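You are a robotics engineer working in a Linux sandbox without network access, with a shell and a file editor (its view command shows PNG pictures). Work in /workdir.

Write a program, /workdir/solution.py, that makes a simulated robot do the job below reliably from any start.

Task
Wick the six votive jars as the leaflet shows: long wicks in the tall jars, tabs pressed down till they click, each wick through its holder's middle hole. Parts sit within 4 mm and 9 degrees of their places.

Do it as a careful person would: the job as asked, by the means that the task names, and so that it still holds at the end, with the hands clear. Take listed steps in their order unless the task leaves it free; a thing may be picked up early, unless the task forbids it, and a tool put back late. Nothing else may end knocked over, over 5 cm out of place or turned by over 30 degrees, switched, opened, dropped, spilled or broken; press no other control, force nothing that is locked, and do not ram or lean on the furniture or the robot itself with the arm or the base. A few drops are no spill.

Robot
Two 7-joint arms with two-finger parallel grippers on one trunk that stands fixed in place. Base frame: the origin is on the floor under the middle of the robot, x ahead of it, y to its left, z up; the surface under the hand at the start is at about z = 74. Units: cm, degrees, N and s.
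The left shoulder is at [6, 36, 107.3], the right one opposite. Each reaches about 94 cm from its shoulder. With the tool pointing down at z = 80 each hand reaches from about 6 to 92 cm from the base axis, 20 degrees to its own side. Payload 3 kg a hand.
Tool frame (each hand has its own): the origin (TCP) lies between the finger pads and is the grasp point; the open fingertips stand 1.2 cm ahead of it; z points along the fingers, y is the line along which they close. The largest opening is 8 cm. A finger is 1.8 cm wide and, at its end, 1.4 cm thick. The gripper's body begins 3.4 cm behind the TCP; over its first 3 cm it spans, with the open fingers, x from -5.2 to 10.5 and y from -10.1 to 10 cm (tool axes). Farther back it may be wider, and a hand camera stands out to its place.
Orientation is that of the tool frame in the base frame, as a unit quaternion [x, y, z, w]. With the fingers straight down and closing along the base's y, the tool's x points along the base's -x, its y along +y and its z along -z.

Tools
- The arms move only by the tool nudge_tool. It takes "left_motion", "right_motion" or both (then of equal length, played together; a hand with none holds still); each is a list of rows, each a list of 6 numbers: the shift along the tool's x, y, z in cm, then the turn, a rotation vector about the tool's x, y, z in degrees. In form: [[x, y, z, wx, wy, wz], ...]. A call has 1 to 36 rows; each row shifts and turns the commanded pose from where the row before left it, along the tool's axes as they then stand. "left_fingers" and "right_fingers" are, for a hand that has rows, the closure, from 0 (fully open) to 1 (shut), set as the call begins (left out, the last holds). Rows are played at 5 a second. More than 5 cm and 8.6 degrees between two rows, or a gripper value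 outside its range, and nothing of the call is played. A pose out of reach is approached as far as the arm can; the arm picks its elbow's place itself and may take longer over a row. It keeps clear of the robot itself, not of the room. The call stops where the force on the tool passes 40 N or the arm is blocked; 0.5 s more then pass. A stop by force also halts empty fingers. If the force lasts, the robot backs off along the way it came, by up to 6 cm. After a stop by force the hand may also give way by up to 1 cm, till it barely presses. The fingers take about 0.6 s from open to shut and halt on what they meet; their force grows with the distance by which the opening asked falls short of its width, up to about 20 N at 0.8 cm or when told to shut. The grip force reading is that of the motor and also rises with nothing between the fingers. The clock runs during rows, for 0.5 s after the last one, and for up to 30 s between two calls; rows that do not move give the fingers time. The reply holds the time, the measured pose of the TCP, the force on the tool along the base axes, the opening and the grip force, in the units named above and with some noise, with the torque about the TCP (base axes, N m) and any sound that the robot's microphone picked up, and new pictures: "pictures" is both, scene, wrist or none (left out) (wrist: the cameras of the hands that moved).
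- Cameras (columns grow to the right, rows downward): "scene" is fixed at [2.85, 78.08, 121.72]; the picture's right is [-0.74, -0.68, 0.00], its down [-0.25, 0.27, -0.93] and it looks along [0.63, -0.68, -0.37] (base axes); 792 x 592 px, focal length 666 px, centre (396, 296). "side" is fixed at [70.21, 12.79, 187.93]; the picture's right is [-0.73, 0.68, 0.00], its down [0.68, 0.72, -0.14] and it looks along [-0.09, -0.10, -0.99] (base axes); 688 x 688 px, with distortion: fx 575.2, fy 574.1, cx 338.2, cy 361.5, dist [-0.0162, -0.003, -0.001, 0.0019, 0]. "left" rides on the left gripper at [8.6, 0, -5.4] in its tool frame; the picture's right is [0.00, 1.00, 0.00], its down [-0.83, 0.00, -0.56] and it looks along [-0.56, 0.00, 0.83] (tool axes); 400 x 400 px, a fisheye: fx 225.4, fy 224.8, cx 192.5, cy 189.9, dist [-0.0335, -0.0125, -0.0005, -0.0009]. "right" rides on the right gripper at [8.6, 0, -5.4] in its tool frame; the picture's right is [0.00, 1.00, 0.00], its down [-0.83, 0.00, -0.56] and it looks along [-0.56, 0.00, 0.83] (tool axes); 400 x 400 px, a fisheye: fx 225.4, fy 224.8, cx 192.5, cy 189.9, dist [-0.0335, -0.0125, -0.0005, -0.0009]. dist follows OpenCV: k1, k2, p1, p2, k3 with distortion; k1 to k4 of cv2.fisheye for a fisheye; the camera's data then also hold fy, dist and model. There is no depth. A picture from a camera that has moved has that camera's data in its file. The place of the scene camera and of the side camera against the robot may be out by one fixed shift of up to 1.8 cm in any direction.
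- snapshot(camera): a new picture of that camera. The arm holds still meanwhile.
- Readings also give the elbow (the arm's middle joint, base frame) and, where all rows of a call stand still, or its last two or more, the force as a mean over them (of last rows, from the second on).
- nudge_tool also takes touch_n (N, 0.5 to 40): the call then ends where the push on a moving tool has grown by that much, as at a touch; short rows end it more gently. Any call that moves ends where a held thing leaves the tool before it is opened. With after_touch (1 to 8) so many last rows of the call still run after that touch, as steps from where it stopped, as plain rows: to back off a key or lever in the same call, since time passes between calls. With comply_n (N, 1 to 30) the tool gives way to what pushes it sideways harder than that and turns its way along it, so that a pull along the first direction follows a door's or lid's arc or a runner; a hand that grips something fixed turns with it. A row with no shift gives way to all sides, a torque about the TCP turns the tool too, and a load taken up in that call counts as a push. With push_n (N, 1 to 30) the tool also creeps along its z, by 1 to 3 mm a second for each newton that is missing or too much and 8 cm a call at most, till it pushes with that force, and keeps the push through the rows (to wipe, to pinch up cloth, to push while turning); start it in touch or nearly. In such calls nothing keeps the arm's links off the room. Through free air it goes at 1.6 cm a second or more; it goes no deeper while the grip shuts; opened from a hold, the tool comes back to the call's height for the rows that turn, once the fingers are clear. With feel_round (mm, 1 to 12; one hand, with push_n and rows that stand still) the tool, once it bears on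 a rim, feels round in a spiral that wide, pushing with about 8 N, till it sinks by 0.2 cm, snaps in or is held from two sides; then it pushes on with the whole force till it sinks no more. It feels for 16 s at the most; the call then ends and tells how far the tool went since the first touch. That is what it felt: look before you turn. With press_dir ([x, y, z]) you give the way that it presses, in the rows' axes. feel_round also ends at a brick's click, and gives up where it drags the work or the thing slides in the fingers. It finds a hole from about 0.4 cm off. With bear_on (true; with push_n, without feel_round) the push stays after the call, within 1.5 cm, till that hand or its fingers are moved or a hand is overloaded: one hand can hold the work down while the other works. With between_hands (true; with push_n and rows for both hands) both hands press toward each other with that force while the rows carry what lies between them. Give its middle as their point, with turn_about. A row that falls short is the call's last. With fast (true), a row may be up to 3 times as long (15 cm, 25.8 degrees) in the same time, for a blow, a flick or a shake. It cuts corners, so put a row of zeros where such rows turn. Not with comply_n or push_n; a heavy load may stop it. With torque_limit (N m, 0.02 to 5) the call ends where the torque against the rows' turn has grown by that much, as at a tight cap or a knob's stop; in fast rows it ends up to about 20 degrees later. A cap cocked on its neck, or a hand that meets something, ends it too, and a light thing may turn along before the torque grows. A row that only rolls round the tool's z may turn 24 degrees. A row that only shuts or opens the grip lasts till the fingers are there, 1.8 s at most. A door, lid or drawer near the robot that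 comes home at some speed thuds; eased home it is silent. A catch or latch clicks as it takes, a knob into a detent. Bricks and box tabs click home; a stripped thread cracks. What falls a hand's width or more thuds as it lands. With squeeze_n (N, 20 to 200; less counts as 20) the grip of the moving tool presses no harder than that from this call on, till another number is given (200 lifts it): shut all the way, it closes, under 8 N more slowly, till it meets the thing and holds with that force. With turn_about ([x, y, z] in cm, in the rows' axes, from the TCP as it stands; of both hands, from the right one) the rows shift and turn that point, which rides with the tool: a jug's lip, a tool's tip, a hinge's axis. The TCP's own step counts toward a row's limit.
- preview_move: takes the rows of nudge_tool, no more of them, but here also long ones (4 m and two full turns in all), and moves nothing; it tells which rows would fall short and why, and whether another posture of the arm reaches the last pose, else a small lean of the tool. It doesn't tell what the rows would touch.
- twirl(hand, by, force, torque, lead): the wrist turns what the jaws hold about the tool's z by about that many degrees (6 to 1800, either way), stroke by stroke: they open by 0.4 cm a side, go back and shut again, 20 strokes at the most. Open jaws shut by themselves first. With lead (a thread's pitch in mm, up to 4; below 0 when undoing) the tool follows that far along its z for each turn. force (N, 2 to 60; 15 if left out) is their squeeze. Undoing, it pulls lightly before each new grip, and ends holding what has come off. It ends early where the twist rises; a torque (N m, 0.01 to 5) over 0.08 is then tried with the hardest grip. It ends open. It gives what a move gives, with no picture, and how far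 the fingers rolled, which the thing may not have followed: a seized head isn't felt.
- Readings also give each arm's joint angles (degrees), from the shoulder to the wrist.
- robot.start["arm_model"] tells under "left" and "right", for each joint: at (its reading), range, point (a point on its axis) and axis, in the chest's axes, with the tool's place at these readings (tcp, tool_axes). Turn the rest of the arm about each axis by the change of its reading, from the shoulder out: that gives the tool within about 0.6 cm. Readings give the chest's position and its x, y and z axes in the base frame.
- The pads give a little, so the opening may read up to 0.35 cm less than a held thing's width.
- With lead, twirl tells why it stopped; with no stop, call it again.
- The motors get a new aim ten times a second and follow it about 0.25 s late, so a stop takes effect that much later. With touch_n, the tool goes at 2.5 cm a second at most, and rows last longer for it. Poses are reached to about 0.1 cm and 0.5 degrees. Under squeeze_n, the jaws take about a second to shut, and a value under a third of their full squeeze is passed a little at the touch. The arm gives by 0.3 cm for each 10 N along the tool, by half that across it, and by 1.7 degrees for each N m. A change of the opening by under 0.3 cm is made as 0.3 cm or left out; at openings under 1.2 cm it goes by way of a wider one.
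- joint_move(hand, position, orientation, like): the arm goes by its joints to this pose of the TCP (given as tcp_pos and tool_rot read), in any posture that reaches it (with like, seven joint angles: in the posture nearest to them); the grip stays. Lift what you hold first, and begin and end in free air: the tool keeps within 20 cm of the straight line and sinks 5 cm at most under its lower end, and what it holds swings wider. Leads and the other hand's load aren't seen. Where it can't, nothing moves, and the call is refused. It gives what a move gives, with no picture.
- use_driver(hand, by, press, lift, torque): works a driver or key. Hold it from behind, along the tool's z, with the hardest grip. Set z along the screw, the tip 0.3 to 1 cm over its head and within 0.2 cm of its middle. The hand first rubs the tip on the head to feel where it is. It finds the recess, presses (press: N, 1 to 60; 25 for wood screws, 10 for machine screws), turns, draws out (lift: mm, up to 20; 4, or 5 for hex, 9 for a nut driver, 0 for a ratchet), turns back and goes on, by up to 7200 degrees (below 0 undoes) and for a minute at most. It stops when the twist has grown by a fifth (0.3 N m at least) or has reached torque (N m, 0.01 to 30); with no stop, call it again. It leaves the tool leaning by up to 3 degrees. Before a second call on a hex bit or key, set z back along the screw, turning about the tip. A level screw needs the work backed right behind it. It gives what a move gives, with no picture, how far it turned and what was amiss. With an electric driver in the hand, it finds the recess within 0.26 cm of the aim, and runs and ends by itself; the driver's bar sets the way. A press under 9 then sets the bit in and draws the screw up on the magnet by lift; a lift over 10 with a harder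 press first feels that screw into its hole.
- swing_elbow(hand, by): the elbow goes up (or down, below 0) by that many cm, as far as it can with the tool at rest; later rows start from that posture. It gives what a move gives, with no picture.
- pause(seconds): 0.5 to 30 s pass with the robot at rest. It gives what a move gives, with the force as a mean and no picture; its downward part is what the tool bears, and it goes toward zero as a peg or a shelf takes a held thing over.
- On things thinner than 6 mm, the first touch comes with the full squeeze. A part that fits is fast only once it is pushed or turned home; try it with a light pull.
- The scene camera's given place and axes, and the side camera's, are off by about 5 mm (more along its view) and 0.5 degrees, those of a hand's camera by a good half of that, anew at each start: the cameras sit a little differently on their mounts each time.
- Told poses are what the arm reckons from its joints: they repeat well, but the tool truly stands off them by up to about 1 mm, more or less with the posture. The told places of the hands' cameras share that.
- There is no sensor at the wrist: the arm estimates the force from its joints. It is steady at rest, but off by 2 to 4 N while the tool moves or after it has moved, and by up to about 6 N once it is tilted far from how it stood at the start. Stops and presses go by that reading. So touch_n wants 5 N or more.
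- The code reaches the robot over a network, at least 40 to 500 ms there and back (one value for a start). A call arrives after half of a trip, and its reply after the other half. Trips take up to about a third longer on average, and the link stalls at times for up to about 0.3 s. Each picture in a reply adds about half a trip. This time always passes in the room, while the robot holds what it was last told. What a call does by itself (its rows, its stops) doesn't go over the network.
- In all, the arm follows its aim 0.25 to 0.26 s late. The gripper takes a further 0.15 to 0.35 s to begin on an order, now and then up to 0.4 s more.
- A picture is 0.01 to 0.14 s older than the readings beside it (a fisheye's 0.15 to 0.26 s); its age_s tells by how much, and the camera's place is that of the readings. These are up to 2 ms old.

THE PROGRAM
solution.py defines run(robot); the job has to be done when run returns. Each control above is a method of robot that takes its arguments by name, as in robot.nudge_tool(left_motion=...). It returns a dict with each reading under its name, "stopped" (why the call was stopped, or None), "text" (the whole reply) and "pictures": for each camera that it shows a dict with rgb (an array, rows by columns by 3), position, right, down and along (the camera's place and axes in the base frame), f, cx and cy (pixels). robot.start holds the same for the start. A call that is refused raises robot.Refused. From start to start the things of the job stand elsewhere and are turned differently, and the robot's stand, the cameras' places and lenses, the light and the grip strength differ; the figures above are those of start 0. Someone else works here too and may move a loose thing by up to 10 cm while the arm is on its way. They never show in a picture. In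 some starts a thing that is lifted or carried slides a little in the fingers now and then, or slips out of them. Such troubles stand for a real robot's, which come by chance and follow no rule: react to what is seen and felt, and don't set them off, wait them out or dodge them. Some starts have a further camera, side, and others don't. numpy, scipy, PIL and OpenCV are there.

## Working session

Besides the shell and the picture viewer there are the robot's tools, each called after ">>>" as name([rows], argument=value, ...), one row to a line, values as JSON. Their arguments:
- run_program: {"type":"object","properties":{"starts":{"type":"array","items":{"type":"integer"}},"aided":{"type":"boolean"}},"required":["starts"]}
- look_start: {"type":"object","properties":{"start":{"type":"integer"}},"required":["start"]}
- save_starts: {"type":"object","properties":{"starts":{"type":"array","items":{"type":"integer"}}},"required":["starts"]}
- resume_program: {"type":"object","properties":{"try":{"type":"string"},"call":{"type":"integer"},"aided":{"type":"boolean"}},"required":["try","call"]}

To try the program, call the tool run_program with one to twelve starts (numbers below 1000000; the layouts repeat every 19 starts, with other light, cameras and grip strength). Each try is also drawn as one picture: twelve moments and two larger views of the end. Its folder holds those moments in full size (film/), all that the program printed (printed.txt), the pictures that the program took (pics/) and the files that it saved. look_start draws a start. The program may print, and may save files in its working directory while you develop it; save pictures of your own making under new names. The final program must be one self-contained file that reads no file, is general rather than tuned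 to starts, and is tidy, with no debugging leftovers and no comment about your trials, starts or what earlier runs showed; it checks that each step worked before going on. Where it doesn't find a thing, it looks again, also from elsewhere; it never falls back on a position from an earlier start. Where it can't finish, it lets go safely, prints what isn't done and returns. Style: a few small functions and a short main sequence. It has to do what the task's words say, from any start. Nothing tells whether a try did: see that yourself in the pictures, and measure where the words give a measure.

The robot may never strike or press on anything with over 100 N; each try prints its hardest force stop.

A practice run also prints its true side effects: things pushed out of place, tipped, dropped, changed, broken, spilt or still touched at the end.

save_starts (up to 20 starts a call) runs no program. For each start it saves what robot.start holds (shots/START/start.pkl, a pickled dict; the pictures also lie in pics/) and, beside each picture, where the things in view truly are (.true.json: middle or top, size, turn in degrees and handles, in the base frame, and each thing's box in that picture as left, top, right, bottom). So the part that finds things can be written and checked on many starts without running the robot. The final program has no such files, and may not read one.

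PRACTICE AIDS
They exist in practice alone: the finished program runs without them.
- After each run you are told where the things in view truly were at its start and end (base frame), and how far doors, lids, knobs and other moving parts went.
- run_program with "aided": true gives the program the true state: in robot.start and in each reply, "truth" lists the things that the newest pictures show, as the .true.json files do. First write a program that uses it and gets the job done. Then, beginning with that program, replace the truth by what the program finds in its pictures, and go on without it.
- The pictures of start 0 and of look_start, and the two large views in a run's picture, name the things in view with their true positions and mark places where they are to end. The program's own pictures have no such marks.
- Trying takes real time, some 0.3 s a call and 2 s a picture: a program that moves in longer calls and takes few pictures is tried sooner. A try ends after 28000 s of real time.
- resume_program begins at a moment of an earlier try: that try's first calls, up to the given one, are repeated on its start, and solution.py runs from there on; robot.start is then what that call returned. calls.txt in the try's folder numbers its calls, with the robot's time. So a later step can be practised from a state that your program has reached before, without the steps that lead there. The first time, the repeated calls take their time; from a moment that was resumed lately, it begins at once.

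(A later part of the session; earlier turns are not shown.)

```bash
cd /workdir/dev && cat p2.py
```

```text
def confirm(views, thing, shift=0.25, leniency=0.0):
    """The thing where the views show it, near where it was; None if they don't."""
    turn = 0 if is_round(thing) and thing.lean < 5 else 1.5
    seen = fit(views, thing, (shift, shift, 0), (0, 0, turn))
    clear = seen.score + leniency > CLEARLY[family(thing.kind)]
    return seen if clear and apart(seen.pos, thing.pos) < 1.5 else None


def find_wicks(views, strip):
    """The wicks in the strip; a long one shows an end where a short one has none."""
    wicks = []
    for hole in strip.point(STRIP_HOLES):
        for kind in ("long wick", "short wick"):
            end = Thing("end of wick", at_height(hole, STRIP_FLOOR + LENGTH[kind]), np.eye(3))
            seen = fit(views, end, (0.1, 0.1, 0), blurs=(2, 1, 1))
            if seen.score > 0.45 and apart(seen.pos, hole) < 0.6:
                wicks.append(replace(seen, kind=kind))
                break
    return wicks


# ---------------------------------------------------------------- what is known to be where

SOLIDS = {  # half length, half width, outer and inner radius, bottom and top of each piece
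    "table": [(300, 300, 0, -1, -50, 0)], "leaflet": [(15.4, 21.4, 0, -1, -14, 0.3)],
    "board": [(15, 10, 0, -1, -2.2, 0)], "strip": [(12.5, 2.2, 0, -1, -2, 0)], "rack": [(13.2, 4.8, 0, -1, -2, 0)],
    "holder": [(4.45, 1.2, 0, -1, -HOLDER_RISE, 0)],
    **{kind: [(0, 0, JAR_RADIUS, 2.6, -LENGTH[kind], 0), (0, 0, JAR_RADIUS, -1, -LENGTH[kind], JAR_FLOOR - LENGTH[kind])]
       for kind in ("tall jar", "short jar")},
    **{kind: [(0, 0, 0.14, -1, -LENGTH[kind], 0), (0, 0, 0.75, -1, -LENGTH[kind], 0.1 - LENGTH[kind])]
       for kind in ("long wick", "short wick")}}
RESTING_LEANS = {"jar": (0, 90), "wick": (0, 94), "holder": (0, 180)}


def is_round(thing):
    return family(thing.kind) in ("jar", "wick")


def distance(thing, points):
    """How far points are from a thing; zero within it."""
    x, y, z = np.moveaxis((points - thing.pos) @ thing.axes, -1, 0)
    gaps = []
    for half_x, half_y, outer, inner, bottom, top in SOLIDS[thing.kind]:
        out = np.hypot(np.maximum(abs(x) - half_x, 0), np.maximum(abs(y) - half_y, 0))
        gaps.append(np.hypot(np.maximum(np.maximum(out - outer, inner - out), 0),
                             np.maximum(np.maximum(z - top, bottom - z), 0)))
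    return np.min(gaps, axis=0)


@lru_cache
def hull(kind):
    """Points on the outside of a part, in its own frame."""
    points = []
    for half_x, half_y, outer, _, bottom, top in SOLIDS[kind]:
        section = ring(outer, 12)[0] if outer else lattice(span(-half_x, half_x, 1.5), (-half_y, half_y), [0])
        points += [section[::4 if outer and outer < 0.2 else 1] + z * UP for z in span(bottom, top, 2)]
    return np.vstack(points)


def middle(thing):
    return thing.point([0, 0, -LENGTH.get(thing.kind, HOLDER_RISE) / 2])


def resting(kind, place, axes, floor):
    """A part with its middle over a place and its lowest point on a floor."""
    part = Thing(kind, np.zeros(3), axes)
    return part.shifted(at_height(place - middle(part), floor - part.point(hull(kind))[:, 2].min()))


def settled(part):
    """The part lying flat on a floor, if it nearly does."""
    hinge = unit(np.cross(UP, part.axes[:, 2]) + 1e-9 * EX)
    for lean, floor in product(RESTING_LEANS[family(part.kind)], (TABLE, STRIP_FLOOR, STRIP_TOP, BOARD_TOP)):
        axes = Rotation.from_rotvec(hinge * (lean - part.lean), degrees=True).as_matrix() @ part.axes
        rest = resting(part.kind, middle(part), axes, floor)
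        if abs(lean - part.lean) < 7 and abs(middle(rest) - middle(part))[2] < 0.4:
            return replace(rest, score=part.score)
    return part


def alike(part, other):
    """Whether two parts lie in about the same place, with their long axes along the same line."""
    axis, tolerance = 2 if is_round(part) else 0, 0.9 if family(part.kind) == "wick" else 1.5
    return (np.linalg.norm((middle(part) - middle(other)) * [1, 1, 0.4]) < tolerance
            and abs(part.axes[:, axis] @ other.axes[:, axis]) > 0.96)


@dataclass(eq=False)
class Station:
    """A pocket of the board, with the kinds of parts that it takes and those that it has."""
    pocket: np.ndarray
    kinds: dict
    parts: dict = field(default_factory=dict)

    def goal(self, step, board):
        kind = self.kinds[step]
        if step == "jar":
            return Thing(kind, at_height(board.point(self.pocket), POCKET_FLOOR + LENGTH[kind]), np.eye(3))
        jar = self.parts["jar"]
        if step == "wick":
            return Thing(kind, jar.point([0, 0, JAR_FLOOR - LENGTH[jar.kind] + LENGTH[kind]]), np.eye(3))
        return Thing(kind, at_height(self.parts["wick"].pos, jar.pos[2] + 0.1), turned(board.yaw + 90))


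def stations_of(board):
    """The tall jars take the row that is farther from the robot's left shoulder."""
    stations = []
    far = np.sign(board.axes[:, 1] @ [1, -0.5, 0])
    for side, jar, wick in ((far, "tall jar", "long wick"), (-far, "short jar", "short wick")):
        row = sorted(POCKETS[POCKETS[:, 1] * side > 0], key=lambda pocket: board.point(pocket) @ [0.3, 1, 0])
        stations += [Station(pocket, {"jar": jar, "wick": wick, "holder": "holder"}) for pocket in row]
    return stations


class Scene:
    """Where everything was last seen."""

    def __init__(self):
        self.fixed = {"table": Thing("table", TABLE * UP, np.eye(3))}
        self.loose, self.missing, self.stations = [], [], []
        self.top, self.setbacks = None, 0

    def things(self):
        return [*self.fixed.values(), *self.loose, *(p for station in self.stations for p in station.parts.values())]

    def distance(self, points, *skip):
        return np.min([distance(thing, points) for thing in self.things() if thing not in skip], axis=0)

    def perches(self, centre, radius):
        """Points on the table, and on or in the things there, on which a part may have come to rest."""
        places = FIELD[self.top & (apart(FIELD, centre) < radius)]
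        found = [places[self.distance(places + (TABLE + 1) * UP, *self.loose) > 0] + TABLE * UP,
                 self.fixed["board"].point(POCKETS + (POCKET_FLOOR - BOARD_TOP) * UP),
                 self.fixed["strip"].point(STRIP_HOLES + (STRIP_FLOOR - STRIP_TOP) * UP)]
        for thing in self.things():
            if family(thing.kind) in (*SLAB, "holder", "jar") and thing.lean < 5:
                above = places + thing.pos[2] * UP
                found.append(above[(distance(thing, above) < 0.6) | (apart(above, thing.pos) < JAR_RADIUS)])
            if family(thing.kind) == "jar":
                inside = places + (thing.pos[2] - LENGTH[thing.kind] + JAR_FLOOR) * UP
                found += [inside[apart(inside, thing.pos) < 2], thing.point([[0, 0, 0.1 - HOLDER_RISE]])]
        found = np.vstack(found)
        return found[apart(found, centre) < radius]

    def is_free(self, part):
        """Whether a part could lie there, borne by something and cutting into nothing, and isn't one known."""
        points, leaflet = part.point(hull(part.kind)), self.fixed["leaflet"]
        core = middle(part) + 0.7 * (points - middle(part))
        cut = self.distance(core, *(self.fixed[kind] for kind in SLAB)) == 0
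        return cut.mean() < 0.1 and self.distance(points, leaflet).min() < 0.7 and not any(
            alike(part, other) for other in self.things() if family(other.kind) == family(part.kind))

    def free_spots(self, part):
        """Roomy places on the table for a part, those near it and near the board first."""
        inland = cv2.distanceTransform(self.top.astype(np.uint8), cv2.DIST_L2, 3)[::4, ::4].ravel() * CELL
        places = FIELD[::4, ::4].reshape(-1, 3) + (TABLE + 1) * UP
        room = np.minimum(self.distance(places, self.fixed["table"], part), inland - 1.5)
        way = apart(places, self.fixed["board"].pos) + apart(places, part.pos)
        return places[peaks(places, np.where(room > 4.5, np.minimum(room, 10) - 0.15 * way, -99), 6, -98)[:30]]

    def swap(self, old, new):
        self.loose = [new if part is old else part for part in self.loose]

    def lose(self, part):
        self.loose.remove(part)
        self.missing.append(part)

    def move_board(self, board):
        """Notes where the board is now; what stands in it has gone along."""
        old, self.fixed["board"] = self.fixed["board"], board
        turn = board.axes @ old.axes.T
        for station in self.stations:
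            station.parts = {step: replace(part, pos=board.pos + turn @ (part.pos - old.pos), axes=turn @ part.axes)
                             for step, part in station.parts.items()}


# ---------------------------------------------------------------- the arms

STILL = [0.0] * 6
REACH, CARRY_MARGIN, EASY, MOST_SETBACKS = 69.8, 2.0, 8.0, 30


def balls(radius, xs, ys, zs):
    points = lattice(xs, ys, zs)
    return np.c_[points, np.full(len(points), radius)]


BODY = np.vstack([balls(1, (-1.3, 0, 1.3), span(-9.2, 9.2, 1.3), [-4.4]),
                  balls(2, (-1.3, 1.3), span(-8.4, 8.4, 2.2), [-7.5]),
                  balls(1.2, [-4.1], span(-3.3, 3.3, 1.4), (-6.2, -8)),
                  balls(1.2, (8.2, 9.5), (-0.4, 0.4), (-6.2, -7.4)), balls(1, (4, 5.5, 7), [0], [-8]),
                  balls(5, [0], [0], (-12, -15)), balls(6, [0], [0], (-19, -24))])
PAD = lattice(span(-0.9, 0.9, 0.05), [0], span(-0.9, 1.2, 0.05))


def finger_balls(gap):
    tips = balls(0.25, (-0.65, 0, 0.65), gap / 2 + np.array([0.25, 1.15]), (0.95, 0.3, -0.4))
    knuckles = balls(0.8, (-0.3, 0.3), gap / 2 + np.array([1.9]), (-1.9, -2.9))
    return np.vstack([tips, knuckles, tips * [1, -1, 1, 1], knuckles * [1, -1, 1, 1]])


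def spread_out(poses, local):
    """Where points of the tool frame are at each pose."""
    return poses[:, None, :3] + local @ np.swapaxes(tool_axes(poses[:, 3], poses[:, 4]), 1, 2)


def raised(pose, height):
    return pose + [0, 0, height, 0, 0]


def moved(pose, shift):
    return pose + np.r_[shift, 0, 0]


class Arm:
    """One arm with its commanded pose, its camera and the part that it holds."""

    def __init__(self, robot, name, scene):
        self.robot, self.name, self.scene = robot, name, scene
        self.side = 1 if name == "left" else -1
        self.shoulder = np.array([6, 36 * self.side, 107.3])
        self.mount, self.load, self.other, self.parked = np.zeros(6), None, None, True
        self.aim, self.heard, self.grip, self.as_taken, self.misses = np.zeros(5), "", None, None, []
        self.note(robot.start)
        self.sync()

    def note(self, reply):
        self.reply = reply
        self.pos = np.array(reply[f"{self.name}_tcp_pos"], float)
        self.axes = Rotation.from_quat(reply[f"{self.name}_tool_rot"]).as_matrix()
        self.gap = reply[f"{self.name}_gripper_width"]
        self.heard += str(reply.get("heard", ""))

    def sync(self):
        """Takes the measured pose for the commanded one, as the robot does after a stop."""
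        yaw = self.aim[3] + wrap(heading(self.axes[:, 1]) - 90 - self.aim[3])
        self.aim = np.r_[self.pos, yaw, np.degrees(np.arctan2(-self.axes[2, 0], -self.axes[2, 2]))]
        self.aim_axes = self.axes

    def into_tool(self, part):
        return replace(part, pos=(part.pos - self.pos) @ self.axes, axes=self.axes.T @ part.axes)

    def held(self):
        return replace(self.load, pos=self.pos + self.axes @ self.load.pos, axes=self.axes @ self.load.axes)

    def rows(self, poses, step, turn):
        """Rows that lead from the commanded pose through the given ones."""
        rows, last, pos, axes = [], self.aim, self.aim[:3], self.aim_axes
        for pose in poses:
            roll = Rotation.from_matrix(axes @ tool_axes(*last[3:]).T).as_rotvec()
            angle = np.linalg.norm((pose - last)[3:]) + np.degrees(np.linalg.norm(roll))
            count = int(max(np.linalg.norm((pose - last)[:3]) / step, angle / turn)) + 1
            for share in np.arange(1, count + 1) / count:
                goal = last + share * (pose - last)
                goal_axes = Rotation.from_rotvec(roll * (1 - share)).as_matrix() @ tool_axes(*goal[3:])
                twist = Rotation.from_matrix(axes.T @ goal_axes).as_rotvec(degrees=True)
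                rows.append(np.r_[(goal[:3] - pos) @ axes, twist].tolist())
                pos, axes = goal[:3], goal_axes
            last = pose
        return rows

    def play(self, rows, gap=None, **options):
        """Plays rows until one is stopped or falls short; tells whether all went through."""
        if gap is not None:
            options[f"{self.name}_fingers"] = float(np.clip(1 - gap / 8, 0, 1))
        for first in range(0, len(rows), 36):
            self.note(self.robot.nudge_tool(**{f"{self.name}_motion": rows[first:first + 36]}, **options))
            through = not self.reply["stopped"] and "out of reach" not in self.reply["text"]
            if not through or "push_n" in options:
                self.sync()
            if self.load and (self.gap < 0.4 * self.grip.width or "left the tool" in (self.reply["stopped"] or "")):
                self.scene.missing.append(self.held())
                self.load = None
                raise Setback("a part slipped out of the fingers")
            if not through:
                return False
        return True

    def move(self, *poses, step=3.0, **options):
        rows = self.rows(poses, step, 7.5)
        self.aim, self.aim_axes = poses[-1], tool_axes(*poses[-1][3:])
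        return self.play(rows, **options)

    def miss(self, pose, why):
        """Gives up a pose, and shuns those like it from now on."""
        self.misses.append(pose)
        raise Setback(why)

    def settle(self, pose):
        """Goes to a pose in free air, and makes up for what the arm falls short of it."""
        if not self.move(pose):
            self.miss(pose, "the arm didn't get there")
        if np.linalg.norm(pose[:3] - self.pos) > 0.07 or np.abs(self.axes - self.aim_axes).max() > 0.007:
            self.sync()
            self.move(pose)

    def lower(self, height, touch, beyond=0.0, step=0.5):
        """Goes straight down to a touch that is due at a height; an early one has to be felt twice.

        Tells how far above that height the tool ends.
        """
        for _ in range(4):
            before = self.pos[2]
            self.move(raised(self.aim, height - beyond - before), step=step, touch_n=touch)
            if self.pos[2] < height + 0.25 or self.pos[2] > before - 0.15:
                break
        return self.pos[2] - height

    def push_down(self, force, **options):
        self.play([STILL] * 6, push_n=force, press_dir=(-UP @ self.axes).tolist(), **options)

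    def set_gap(self, gap):
        self.play([STILL] * 4, gap)

    def wrist(self, poses):
        """Where the wrist's last bend is, which lies off the tool's axis toward the shoulder."""
        along = tool_axes(poses[:, 3], poses[:, 4])[:, :, 2]
        back = poses[:, :3] - 20.7 * along - self.shoulder
        return self.shoulder + back - 8.8 * unit(back - along * (back * along).sum(1, keepdims=True))

    def stretch(self, poses):
        return np.linalg.norm(self.wrist(poses) - self.shoulder, axis=1)

    def twist(self, poses):
        """The yaw, counted from the middle of what the wrist allows."""
        return poses[..., 3] - heading((poses[..., :3] - self.shoulder).T) + 45 * self.side

    def unwound(self, poses):
        poses = np.array(poses, float)
        poses[..., 3] += wrap(self.twist(poses)) - self.twist(poses)
        return poses

    def strain(self, poses):
        """How awkward each pose is; infinite if out of reach."""
        stretch, twist = self.stretch(poses), self.twist(poses)
        misses = sum((abs(poses - miss) < [3, 3, 6, 25, 9]).all(1) for miss in self.misses)
        cost = abs(twist - 45 * self.side) / 90 + np.maximum(stretch - 68, 0) + np.maximum(27 - stretch, 0) / 2
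        return np.where((stretch < REACH) & (abs(twist) < 155) & (misses < 2), cost + 2 * misses, np.inf)

    def room(self, poses, shape, skip=None):
        """The least distance, at each pose, between things and a set of balls that ride with the tool."""
        return (self.scene.distance(spread_out(poses, shape[:, :3]), skip) - shape[:, 3]).min(1)

    def forearm_room(self, poses):
        wrist = self.wrist(poses)[:, None]
        return self.scene.distance(wrist + unit(self.shoulder - wrist) * np.c_[[0, 8, 16]]).min(1) - 6.5

    def check_reach(self, *poses):
        """Asks the robot whether it can go through these poses."""
        def short(count):
            rows = self.rows(poses[:count], 40, 60)
            return "fall short" in self.robot.preview_move(**{f"{self.name}_motion": rows})["text"]

        self.other.park()
        if short(len(poses)):
            self.miss(poses[0] if short(1) else poses[-1], "a pose is out of reach")

    def route(self, goal, gap):
        """Poses that lead to a goal, or to just over it, passing low over whatever lies between."""
        share = np.linspace(0, 1, int(max(apart(self.aim, goal) / 1.5, abs(goal - self.aim)[3:].max() / 4)) + 2)
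        ways = [self.aim + np.c_[share, share, share, turn, turn] * (goal - self.aim)
                for turn in (share, np.minimum(2 * share, 1), np.maximum(2 * share - 1, 0))]
        way = min(ways, key=lambda poses: max(self.stretch(poses).max(), REACH))
        shape = [BODY, finger_balls(self.gap), finger_balls(gap)]
        if self.load:
            points = self.load.point(hull(self.load.kind))
            shape.append(np.c_[points, np.zeros(len(points))])
        lowest, way[:, 2] = way[:, 2].copy(), 115
        for _ in range(14):
            room = np.minimum(self.room(way, np.vstack(shape)), self.forearm_room(way))
            way[:, 2] = np.maximum(way[:, 2] - np.maximum(room - CARRY_MARGIN, 0), lowest)
        way[:, 2] = maximum_filter1d(way[:, 2], 5)
        return way

    def travel(self, goal, gap=None):
        """Rises clear, and only then sets the fingers and goes on; the other arm makes way first."""
        self.other.park()
        self.parked = False
        goal = self.unwound(goal)
        way = self.route(goal, self.gap if gap is None else gap)
        rise = way[0, 2] - self.aim[2]
        if not (rise < 0.3 or self.move(way[0], step=2)) or not self.move(*way[::-2][::-1], gap=gap):
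            self.miss(goal, "the arm was stopped on its way")

    def park(self):
        if not self.parked:
            self.travel([38, 62 * self.side, 106, 0, 0])
            self.parked = True

    def look_from(self, pose, gap=None):
        self.travel(pose, gap)
        self.play([STILL] * 2, pictures="wrist")
        return View(self.reply["pictures"][self.name], self.mount, self.gap)

    def viewpoint(self, target, yaw, tilt, reach):
        """(cost, pose) for the pose nearest to the wished one that has the target in the middle of the picture."""
        changes = lattice(range(-60, 61, 20), (-24, -12, 0, 12, 24), (0, 4, 8, 14))
        yaws, tilts, reaches = ([yaw, tilt, reach] + changes).T
        sight = CAMERA_PLACE + reaches[:, None] * CAMERA_AXES[2]
        poses = self.unwound(np.c_[target - np.einsum("nij,nj->ni", tool_axes(yaws, tilts), sight), yaws, tilts])
        room = self.room(poses, np.vstack([BODY, finger_balls(self.gap)]))
        cost = abs(changes) @ [0.03, 0.07, 0.15] + 0.3 * self.strain(poses) + 3 * np.maximum(CARRY_MARGIN - room, 0)
        return cost.min(), poses[cost.argmin()]

    def look_at(self, target, turns, tilt, reach):
        """Views of a target from several sides, as many as are in reach."""
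        views = []
        for turn in turns:
            cost, pose = self.viewpoint(target, heading(target - self.shoulder) + turn, tilt, reach)
            with suppress(Setback):
                views += [self.look_from(pose)] if cost < np.inf else []
        return views


# ---------------------------------------------------------------- choosing grips

@dataclass(frozen=True)
class Handling:
    spots: list     # where a part may be gripped and how wide it is there; the first spot is the one for fitting it
    bites: tuple    # how far the fingertips may reach below that spot
    plays: tuple    # how much wider the fingers may be while they go over it
    release: float  # how much they open to let go


HANDLING = {
    "jar": Handling([((0, 0, -0.8), 5.75), ((0, 0, -2.5), 5.75), ((0, 0, -4.5), 5.75)], (1.2, 0.6), (2.25, 1.0), 1.2),
    "wick": Handling([((0, 0, -depth), 0.16) for depth in (0.7, 2, 3.5, 5)], (0.7, 0.45, 0.3, 0.2), (2.25, 1.2), 1.8),
    "holder": Handling([((0, 0, -0.1), 1.35)] + [((side * x, 0, z), width) for side in (1, -1)
                                                 for x, z, width in ((2, -0.1, 1.75), (3.8, -0.6, 2.3))],
                       (0.3, 0.15, 0.06), (1.25, 0.5), 0.45)}
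TILTS = (-70, -60, -52, -45, -38, -30, -20, -10, 0, 10, 20, 30, 38, 45)


@dataclass(frozen=True, eq=False)
class Grip:
    arm: Arm
    part: Thing
    spot: tuple
    width: float
    gap: float
    pose: np.ndarray
    cost: float

    @property
    def load(self):
        axes = tool_axes(*self.pose[3:])
        return replace(self.part, pos=(self.part.pos - self.pose[:3]) @ axes, axes=axes.T @ self.part.axes)


def closing_yaws(part):
    """The yaws at which the fingers close squarely on a part."""
    if is_round(part) and not 5 < part.lean < 175:
        return np.arange(0, 360, 15.0)
    return heading(part.axes[:, 2 if is_round(part) else 0]) + np.array([0, 180.0])


def pitch(axes, yaw):
    """How far a part is pitched about the line on which the fingers close at this yaw."""
    return np.degrees(np.arctan2(-axes[:, 2] @ level(yaw), axes[2, 2]))


@lru_cache
def pad_point(tilt, bite):
    """The middle of the pads at a given height over their lowest corner."""
    height = PAD @ tool_axes(0, tilt)[2]
    return PAD[abs(height - height.min() - bite) < 0.03].mean(0)


def pose_for(load, goal, yaw):
    """The tool pose, at about this yaw, that brings a held part to a goal."""
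    tilt = wrap(pitch(goal.axes, yaw) - pitch(tool_axes(0, 0) @ load.axes, 0))
    if not is_round(load):
        yaw += wrap(goal.yaw - heading(tool_axes(yaw, tilt) @ load.axes[:, 0]), 180)
    foot = [0, 0, -LENGTH.get(load.kind, 0)]
    return np.r_[goal.point(foot) - tool_axes(yaw, tilt) @ load.point(foot), yaw, tilt]


def handling_cost(arm, poses, gap, part):
    """How awkward or tight each pose is for gripping or releasing a part; infinite where it can't be done."""
    cost = arm.strain(poses) + abs(poses[:, 4]) / 16
    cost[abs(poses[:, 4]) > 80] = np.inf
    valid = np.isfinite(cost)
    poses = poses[valid]
    own = (distance(part, spread_out(poses, BODY[:, :3])) - BODY[:, 3]).min(1)
    body = np.min([arm.room(poses, BODY, part), arm.forearm_room(poses), own + 0.8 * (own > 0.1)], axis=0)
    fingers = arm.room(poses, finger_balls(gap), part)
    tight = 4 * np.maximum(1.5 - body, 0) ** 2 + 12 * np.maximum(0.5 - fingers, 0) ** 2
    cost[valid] += np.where((body > 0.3) & (fingers > 0.02), tight, np.inf)
    return cost


def grips(arms, part, firm=False):
    """The ways in which a part can be taken where it lies; firm ones are those for fitting it."""
    found, handling = [], HANDLING[family(part.kind)]
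    for arm, (rank, (spot, width)) in product(arms, enumerate(handling.spots[:1 if firm else None])):
        for bite, play in product(handling.bites[:1 if firm else None], handling.plays):
            poses = arm.unwound([[*part.point(spot) - tool_axes(yaw, tilt) @ pad_point(tilt, bite), yaw, tilt]
                                 for yaw in closing_yaws(part) for tilt in TILTS])
            costs = handling_cost(arm, poses, width + play, part) + 0.5 * rank + 5 * (1 - bite / handling.bites[0])
            found += [Grip(arm, part, spot, width, width + play, pose, cost + 0.3 * arm.parked)
                      for pose, cost in zip(poses, costs) if np.isfinite(cost)]
            if np.isfinite(costs).any():
                break
    return found


def transfers(choices, goal):
    """(cost, grip, pose) for the ways to bring a part to a goal with one of the grips, the best first."""
    def sort(grip):
        return grip.arm.name, grip.spot, round(pitch(grip.load.axes, 0) / 3)

    found = []
    for _, alike in groupby(sorted(choices, key=sort), sort):
        alike = sorted(alike, key=lambda grip: grip.cost)[:3]
        arm, gap = alike[0].arm, alike[0].width + HANDLING[family(goal.kind)].release
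        poses = arm.unwound([pose_for(alike[0].load, goal, yaw) for yaw in closing_yaws(goal)])
        found += [(grip.cost + cost + abs(pose[3] - grip.pose[3]) / 300, grip, pose)
                  for pose, cost in zip(poses, handling_cost(arm, poses, gap, goal)) for grip in alike if cost < np.inf]
    return sorted(found, key=lambda option: option[0])
```

```bash
cd /workdir/dev && cat p3.py
```

```text
# ---------------------------------------------------------------- looking round

SURVEY = [[(68, 15, 0), (76, 35, -90), (68, 62, -90), (68, 52, 0), (52, 62, 0), (48, 30, 0), (68, -20, 0), (52, -20, 0)],
          [(50, -8, -60), (70, -10, 90), (72, 25, 70), (70, 58, 60), (45, 60, -60), (45, 20, 60)]]


def find_jars(views, scene):
    """The upright jars on the table that most views agree on, at most three of a kind."""
    def support(jar):
        return jar.score + sum(other.score for other in jars if np.linalg.norm(other.pos - jar.pos) < 1.3)

    places = FIELD[scene.top]
    places = places[scene.distance(places + (TABLE + 1) * UP, scene.fixed["table"], *scene.loose) > 2]
    jars = []
    for view, kind in product(views, ("tall jar", "short jar")):
        pos = places[apart(places, view.eye) < 38] + (TABLE + LENGTH[kind]) * UP
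        found = scores([view], kind, pos, np.broadcast_to(np.eye(3), (len(pos), 3, 3)), 2)
        jars += [fit([view], Thing(kind, pos[index], np.eye(3)), (0.3, 0.3, 0))
                 for index in peaks(pos, found, 5, 0.12)[:4]]
    kept = []
    for jar in sorted((jar for jar in jars if jar.score > 0.3), key=support, reverse=True):
        if sum(other.kind == jar.kind for other in kept) < 3 and all(apart(jar.pos, other.pos) > 5 for other in kept):
            kept.append(jar)
    return kept


def find_board(views):
    wood = materials(views, BOARD_TOP)["wood"]
    return find_slab(views, "board", wood, ~wood)


def map_table(scene, views):
    """Finds the board, the strip, the rack, the leaflet and the jars; tells whether all are there."""
    seen, board = materials(views, BOARD_TOP), find_board(views)
    strip = board and find_slab(views, "strip", seen["wood"] & ~covered(board, 1), seen["table"])
    rack = find_slab(views, "rack", 0.5 * seen["grey"] + seen["dark"], seen["table"])
    if not (board and strip and rack):
        return False
    scene.fixed.update(board=board, strip=strip, rack=rack, leaflet=find_leaflet(views))
    scene.top = materials(views, TABLE)["top"]
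    scene.loose = find_jars(views, scene)
    return len(scene.loose) == 6


def survey(arms, scene):
    """Looks the table over from high up."""
    views = []
    for places in SURVEY:
        for x, y, yaw in places:
            with suppress(Setback):
                views.append(arms[0 if y > 0 else 1].look_from(np.array([x, y, 104, yaw, -20]), 8))
        if map_table(scene, views):
            break
    if "board" not in scene.fixed:
        raise Unfinished("the board, the wick strip and the holder rack weren't all found")
    strip, rack = scene.fixed["strip"], scene.fixed["rack"]
    scene.loose += [holder_in_slot(rack, slot) for slot in RACK_SLOTS]
    scene.loose += [Thing("long wick", at_height(hole, STRIP_FLOOR + LENGTH["long wick"]), np.eye(3))
                    for hole in strip.point(STRIP_HOLES)]


def calibrate_camera(arm, rack):
    """Looks at the holders from all round, near and far; gives the views."""
    slot = min(rack.point(RACK_SLOTS[1:5]), key=lambda slot: apart(slot, arm.shoulder))
    views = []
    for turns in ((-90, 0, 90), (45, -45), (70, 20, -20, -70)):
        views += arm.look_at(slot, turns, 0, 16) + arm.look_at(slot, turns[-1:], -25, 26)
        if views and calibrate(views, rack):
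            return views
    raise Unfinished(f"the {arm.name} hand's camera doesn't see the holders clearly")


def take_stock(arms, scene):
    """Sets the hand cameras right, and with them measures the rack, the wicks and the board closely."""
    left, right = arms
    scene.fixed["rack"] = rack = fit(calibrate_camera(right, scene.fixed["rack"]), scene.fixed["rack"], *CLOSELY)
    for turns, reach in (((-40, 40), 24), ((70, 0, -70), 21)):
        views = right.look_at(scene.fixed["strip"].pos + 4 * UP, turns, 0, reach)
        scene.fixed["strip"] = strip = fit(views, scene.fixed["strip"], *CLOSELY)
        wicks = find_wicks(views, strip)
        if sorted(wick.kind for wick in wicks) == 3 * ["long wick"] + 3 * ["short wick"]:
            break
    scene.loose = ([part for part in scene.loose if family(part.kind) == "jar"] + wicks
                   + [holder_in_slot(rack, slot) for slot in RACK_SLOTS])
    calibrate_camera(left, rack)
    measure_board(left)
    scene.stations = stations_of(scene.fixed["board"])


def measure_board(arm):
    """Measures the board anew, also if it has been shifted; gives the views."""
    old = arm.scene.fixed["board"]
    views = arm.look_at(old.pos, (-45, 45), -25, 25)
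    board = confirm(views, old) or find_board(views + arm.look_at(old.pos, (0,), -30, 36))
    if board:
        arm.scene.move_board(replace(board, axes=turned(old.yaw + wrap(board.yaw - old.yaw, 180))))
    return views


# ---------------------------------------------------------------- searching for a lost part

def resting_ways(kind):
    """Sets of axes for the ways in which a part may rest on a flat surface."""
    upright, fallen = RESTING_LEANS[family(kind)]
    if kind == "holder":
        return [turned(np.arange(0, 180, 12.0), lean) for lean in (upright, fallen)]
    return [np.eye(3)[None], turned(np.arange(0, 360, 12.0), fallen)]


def sweep(views, scene, kind, perches):
    """The resting poses for a part that all the views, or any one of them, suggest most strongly."""
    guesses = []
    for attitudes in resting_ways(kind):
        pos = np.vstack([perches + resting(kind, np.zeros(3), axes, 0).pos for axes in attitudes])
        axes = np.repeat(attitudes, len(perches), axis=0)
        each = [scores([view], kind, pos, axes, 2) for view in views]
        for found in (np.mean(each, axis=0), *each):
            ranked = (Thing(kind, pos[index], axes[index]) for index in np.argsort(-found)[:400])
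            fresh = (guess for guess in ranked if not any(alike(guess, other) for other in guesses))
            for guess in islice(filter(scene.is_free, fresh), 4):
                guesses.append(guess)
    return guesses


def locate(views, part):
    """A part's pose in all respects, from a guess at it."""
    centre, spin = (middle(part) - part.pos) @ part.axes, 0 if is_round(part) else 4
    flat = fit(views, part, (0.3, 0.3, 0), (0, 0, 4 if part.lean > 5 else spin), pivot=centre)
    free = fit(views, part, (0.4, 0.4, 0.6), (6, 9, spin), part.axes, centre, (2,) * 6 + (1,) * 3)
    best = max(flat, free, key=lambda guess: guess.score)
    return settled(fit(views, best, (0.15, 0.15, 0.3), (2, 3, spin / 2), best.axes, centre, (1,) * 6))


def unexplained(views, scene, kind):
    """The views without the holders that are known, whose outlines are easily taken for that of another."""
    known = [part for part in scene.things() if part.kind == kind == "holder"]
    return [view.without([part.point(piece) for part in known for piece in HOLDER_PIECES]) for view in views]


def look_alikes(part):
    """The part, and the same turned over about its middle or, for a holder, about its plate."""
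    flipped = replace(part, axes=part.axes * [1, -1, -1])
    return [part, flipped.shifted(middle(part) - middle(flipped))] + [flipped] * (not is_round(part))


def likeliest(views, scene, guesses):
    parts = [part for part in (locate(views, guess) for guess in guesses) if scene.is_free(part)]
    return [parts[index] for index in peaks([*map(middle, parts)], np.array([part.score for part in parts]), 2, 0)]


def examine(arm, guess):
    """Looks closely at what may be a lost part; gives its pose, or None if it isn't one."""
    views = arm.look_at(middle(guess), (90, 0, -90), -10, 20)
    parts = likeliest(views, arm.scene, look_alikes(guess)) if views else []
    return parts[0] if parts and parts[0].score > SURELY[family(guess.kind)] else None


def nearest_arm(arms, target):
    return min(arms, key=lambda arm: arm.viewpoint(target, heading(target - arm.shoulder), -20, 28)[0] + arm.parked)


def search(arms, scene, lost):
    """Looks for a part where it was last seen, and then over the whole table; tells whether it is found."""
    places = FIELD[10::45, 10::45][scene.top[10::45, 10::45]]
    for place in [middle(lost), *sorted(places, key=lambda place: apart(place, lost.pos))]:
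        target = at_height(place, BOARD_TOP)
        arm = nearest_arm(arms, target)
        views = arm.look_at(target, (0,), -30, 28) + arm.look_at(target, (-60, 60), 0, 28)
        guesses = sweep(views, scene, lost.kind, scene.perches(target, 17)) if views else []
        for guess in likeliest(views, scene, guesses)[:2]:
            part = guess.score > 0.7 * SURELY[family(lost.kind)] and examine(arm, guess)
            if part:
                scene.loose.append(replace(part, stray=True))
                return True
    return False


# ---------------------------------------------------------------- handling

def pick(grip):
    """Takes a part after a last look at it."""
    arm, scene = grip.arm, grip.arm.scene
    part = confirm([arm.look_from(raised(grip.pose, 5), grip.gap)], grip.part)
    if not part:
        scene.lose(grip.part)
        arm.miss(grip.pose, f"a {grip.part.kind} isn't where it was")
    scene.swap(grip.part, part)
    if apart(part.pos, grip.part.pos) > 1:
        raise Setback(f"a {part.kind} has moved")
    pose = pose_for(grip.load, part, arm.aim[3] + wrap(part.yaw - grip.part.yaw))
    arm.settle(raised(pose, 2.5))
    if arm.lower(pose[2], 7) < 0.4:
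        arm.set_gap(0)
        if 0.6 * grip.width - 0.03 < arm.gap < grip.width + 0.35:
            scene.loose.remove(part)
            off_middle = arm.into_tool(part).point(grip.spot)[1]
            arm.load = arm.as_taken = arm.into_tool(part).shifted(-off_middle * EY)
            arm.grip = replace(grip, width=arm.gap)
            return
        arm.set_gap(grip.gap)
    scene.lose(part)
    arm.miss(grip.pose, f"the fingers didn't get hold of a {part.kind}")


def check_load(arm, view):
    """Measures the held part in the fingers, where it may have slid."""
    arm.load = arm.as_taken
    held = arm.held()
    if family(held.kind) == "wick":
        tab = Thing("tab", held.point([0, 0, -LENGTH[held.kind]]), held.axes)
        seen = fit([view], tab, (0.1, 0.4, 0), frame=view.axes.T)
        if seen.score > CLEARLY["tab"] and np.linalg.norm(seen.pos - tab.pos) > 0.2:
            arm.load = arm.into_tool(held.shifted(seen.pos - tab.pos))
        return
    same = fit([view], held, (0.03, 0.03, 0.03), blurs=(1, 1))
    slid = fit([view], held, (0.3, 0.05, 0.3 * is_round(held)), (0, 3, 0), turned(arm.aim[3]), arm.grip.spot)
    if slid.score > max(same.score + 0.12, CLEARLY[family(held.kind)]) and np.linalg.norm(slid.pos - held.pos) < 1:
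        arm.load = arm.into_tool(slid)


def release(arm, part):
    """Lets go, rises clear and notes where the part is seen then."""
    scene, arm.load = arm.scene, None
    arm.set_gap(arm.grip.width + HANDLING[family(part.kind)].release)
    scene.loose.append(part)
    seen = confirm([arm.look_from(raised(arm.aim, 5))], part)
    if not seen:
        scene.lose(part)
        raise Setback(f"a {part.kind} isn't where it was let go")
    scene.swap(part, replace(seen, stray=True))


def set_down(arm, rest, yaw):
    """Puts the held part on a free spot of the table."""
    check_load(arm, arm.look_from(raised(pose_for(arm.load, rest, yaw), 2)))
    pose = pose_for(arm.load, rest, arm.aim[3])
    arm.settle(raised(pose, 1))
    arm.lower(pose[2], 5, 0.5, 0.3)
    release(arm, rest)


def seat_jar(arm, station, yaw):
    """Lowers the held jar into its pocket, whose sloping edge guides it the last bit."""
    scene = arm.scene
    for _ in range(2):
        view = arm.look_from(raised(pose_for(arm.load, station.goal("jar", scene.fixed["board"]), yaw), 3))
        check_load(arm, view)
        board = confirm([view], scene.fixed["board"])
        if not board:
            raise Setback("the board isn't where it was")
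        scene.move_board(board)
        pose = pose_for(arm.load, station.goal("jar", board), arm.aim[3])
        arm.settle(raised(pose, 1.9))
        if arm.lower(pose[2], 6, 0.6) < 1.1:
            return release(arm, station.goal("jar", board))
    raise Setback("a jar didn't go into its pocket")


def press_wick(arm, station, yaw):
    """Presses the held wick's tab into the middle of the jar's floor until it clicks."""
    board = arm.scene.fixed["board"]
    height = LENGTH[station.kinds["jar"]] + 1
    view = arm.look_from(raised(pose_for(arm.load, station.goal("wick", board), yaw), height))
    check_load(arm, view)
    station.parts["jar"] = confirm([view], station.parts["jar"], 0.1) or station.parts["jar"]
    goal = station.goal("wick", board)
    pose, arm.heard = pose_for(arm.load, goal, arm.aim[3]), ""
    for offset in (0, 0.4, -0.4, 0.8, -0.8):
        arm.settle(moved(pose, offset * level(pose[3]) + 1.2 * UP))
        arm.lower(pose[2], 10, 1, 0.3)
        if "snap" not in arm.heard:
            arm.push_down(22)
        if "snap" in arm.heard:
            arm.load, station.parts["wick"] = None, goal
            arm.set_gap(HANDLING["wick"].release)
            return
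        arm.move(raised(arm.aim, 1))
    raise Setback("a wick's tab didn't click")


def thread_holder(arm, station, yaw):
    """Sights the wick from two sides, and lowers the held holder over it onto the jar's rim."""
    board = arm.scene.fixed["board"]
    for offset in (0, 0.25, -0.25):
        above = raised(pose_for(arm.load, station.goal("holder", board), yaw), 5)
        sides = arm.unwound([moved(above, side * level(yaw + 90)) for side in (3.5, -3.5, 7, -7, 0)])
        views = [arm.look_from(side) for side in sides[arm.stretch(sides) < max(REACH, arm.stretch(sides)[-1] + 0.1)][:2]]
        check_load(arm, views[-1])
        station.parts["wick"] = confirm(views, station.parts["wick"], 0.1, 0.12) or station.parts["wick"]
        goal = station.goal("holder", board)
        pose = moved(pose_for(arm.load, goal, arm.aim[3]), offset * level(yaw))
        arm.settle(raised(pose, 3.6))
        if arm.lower(pose[2], 5, 0.5, 0.4) < 0.6:
            return release(arm, goal)
    raise Setback("a holder didn't go over its wick")


FITTING = {"jar": seat_jar, "wick": press_wick, "holder": thread_holder}


# ---------------------------------------------------------------- choosing the next move

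def rests(scene, part):
    """Poses on free spots that may bring a part nearer to standing upright within reach, the most useful first."""
    spots, yaws = scene.free_spots(part), (0, 45, 90, 135, 180, 225, 270, 315)
    if is_round(part):
        attitudes = [[np.eye(3)], turned(np.array(yaws), RESTING_LEANS[family(part.kind)][1])]
    else:
        attitudes = [turned(np.array(yaws), lean) for lean in (0, 70, 180)]
    for some in attitudes[:1 if part.lean < 45 else None]:
        yield from (resting(part.kind, spot, axes, TABLE) for spot in spots for axes in some)


def leads_on(arms, part, rest, goal):
    """Whether a part that is put down at a rest can be brought further from there."""
    scene, upright = arms[0].scene, rest.lean < 5
    scene.swap(part, rest)
    options = transfers(grips(arms, rest, upright), goal if upright else resting(rest.kind, middle(rest), np.eye(3), TABLE))
    scene.swap(rest, part)
    return options and (options[0][0] < EASY or not upright)


def halfway_moves(arms, scene, part, goal):
    choices = grips(arms, part)
    for rest in rests(scene, part) if choices else ():
        for _, grip, pose in transfers(choices, rest)[:1]:
            if rest.lean < part.lean - 6 or leads_on(arms, part, rest, goal):
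                yield grip, pose, rest


def direct_moves(arms, parts, goal):
    """(cost, grip, pose) for fitting each part; strays go first, then near jars and what lies on an arm's own side."""
    for arm in arms:
        near = goal.pos if family(goal.kind) == "jar" else goal.pos + [-60, 100 * arm.side, 0]
        for rank, part in enumerate(sorted(parts, key=lambda part: (not part.stray, apart(part.pos, near)))):
            for cost, grip, pose in transfers(grips([arm], part, True), goal)[:1]:
                yield cost + 0.4 * rank + 0.3 * arm.side - 3 * part.stray, grip, pose


def moves(arms, scene, goal):
    """(grip, tool pose, pose of the part) for the ways to get on: right a fallen part, fit one, or pass one on."""
    parts = sorted((part for part in scene.loose if part.kind == goal.kind), key=lambda part: not part.stray)
    standing = [part for part in parts if part.lean < 6]
    for part in parts:
        if part not in standing:
            yield from halfway_moves(arms, scene, part, goal)
    direct = sorted(direct_moves(arms, standing, goal), key=lambda option: option[0])
    yield from ((grip, pose, goal) for cost, grip, pose in direct if cost < EASY)
    for part in standing:
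        yield from halfway_moves(arms, scene, part, goal)
    yield from ((grip, pose, goal) for _, grip, pose in direct)


def put_aside(arm):
    """Sets down a part that couldn't be fitted."""
    grip = replace(arm.grip, part=arm.held(), pose=arm.aim)
    for leeway, rest in product((0, 1.5), list(rests(arm.scene, grip.part))):
        for _, _, pose in transfers([grip], rest.shifted(leeway * UP)):
            return set_down(arm, rest, pose[3])
    raise Unfinished(f"there is no room to put down a {grip.part.kind}")


# ---------------------------------------------------------------- the job

def in_place(part, goal):
    turn = 0 if is_round(part) else abs(wrap(part.yaw - goal.yaw, 180))
    return part.kind == goal.kind and np.linalg.norm(part.pos - goal.pos) < 0.6 and max(part.lean, turn) < 6


def note_progress(scene, station, step):
    """Counts a loose jar or holder that is seen in its place as fitted; a wick counts only by its click."""
    goal = station.goal(step, scene.fixed["board"])
    for part in scene.loose:
        if step != "wick" and in_place(part, goal):
            scene.loose.remove(part)
            station.parts[step] = part
            break
    return step in station.parts


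def recover(arms, scene):
    """After a setback: frees the hands, and finds again what is lost."""
    for arm in arms:
        if arm.load:
            put_aside(arm)
            measure_board(arms[0])
    while scene.missing:
        search(arms, scene, scene.missing.pop())


def supply(arms, scene, station, step):
    """Fits one part, whatever setbacks there are on the way."""
    for _ in range(12):
        try:
            recover(arms, scene)
            if note_progress(scene, station, step):
                return
            goal = station.goal(step, scene.fixed["board"])
            if not any(part.kind == goal.kind for part in scene.loose) and search(arms, scene, goal):
                continue
            grip, pose, rest = next(moves(arms, scene, goal), [None] * 3)
            if not grip:
                break
            grip.arm.check_reach(grip.pose, pose)
            pick(grip)
            if rest is goal:
                FITTING[step](grip.arm, station, pose[3])
            else:
                set_down(grip.arm, rest, pose[3])
        except Setback as setback:
            note(setback)
            scene.setbacks += 1
            if scene.setbacks > MOST_SETBACKS:
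                raise Unfinished("too much has gone wrong") from None


def note(setback):
    print("Setback:", setback)


def still_there(views, part):
    seen = confirm(views, part, 0.1)
    return seen and in_place(seen, part)


def inspect(arms, scene):
    """Looks the board over, and takes back each holder that isn't seen in its place."""
    views = measure_board(arms[0])
    for station in scene.stations:
        holder = station.parts.get("holder")
        if holder and not still_there(views, holder):
            closer = nearest_arm(arms, holder.pos).look_at(holder.pos, (-45, 45), -10, 20)
            if closer and not still_there(closer, holder):
                scene.missing.append(station.parts.pop("holder"))


def assemble(arms, scene):
    """Goes through the leaflet's steps, and once more for whatever is left."""
    for _ in range(2):
        for done, step in enumerate(FITTING):
            for station in scene.stations:
                if len(station.parts) == done:
                    supply(arms, scene, station, step)
        inspect(arms, scene)
        if all("holder" in station.parts for station in scene.stations):
            return


def withdraw(arms):
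    """Sets down what is still held, and takes the hands away."""
    for arm in sorted(arms, key=lambda arm: arm.parked):
        with suppress(Setback, Unfinished):
            if arm.load:
                put_aside(arm)
        with suppress(Setback):
            arm.park()


def run(robot):
    scene = Scene()
    arms = left, right = Arm(robot, "left", scene), Arm(robot, "right", scene)
    left.other, right.other = right, left
    try:
        survey(arms, scene)
        take_stock(arms, scene)
        assemble(arms, scene)
    except (Setback, Unfinished) as trouble:
        print("Stopped:", trouble)
    withdraw(arms)
    left_over = [kind for station in scene.stations for step, kind in station.kinds.items() if step not in station.parts]
    print("All six jars are wicked." if scene.stations and not left_over else f"Not fitted: {left_over or 'any part'}")
```

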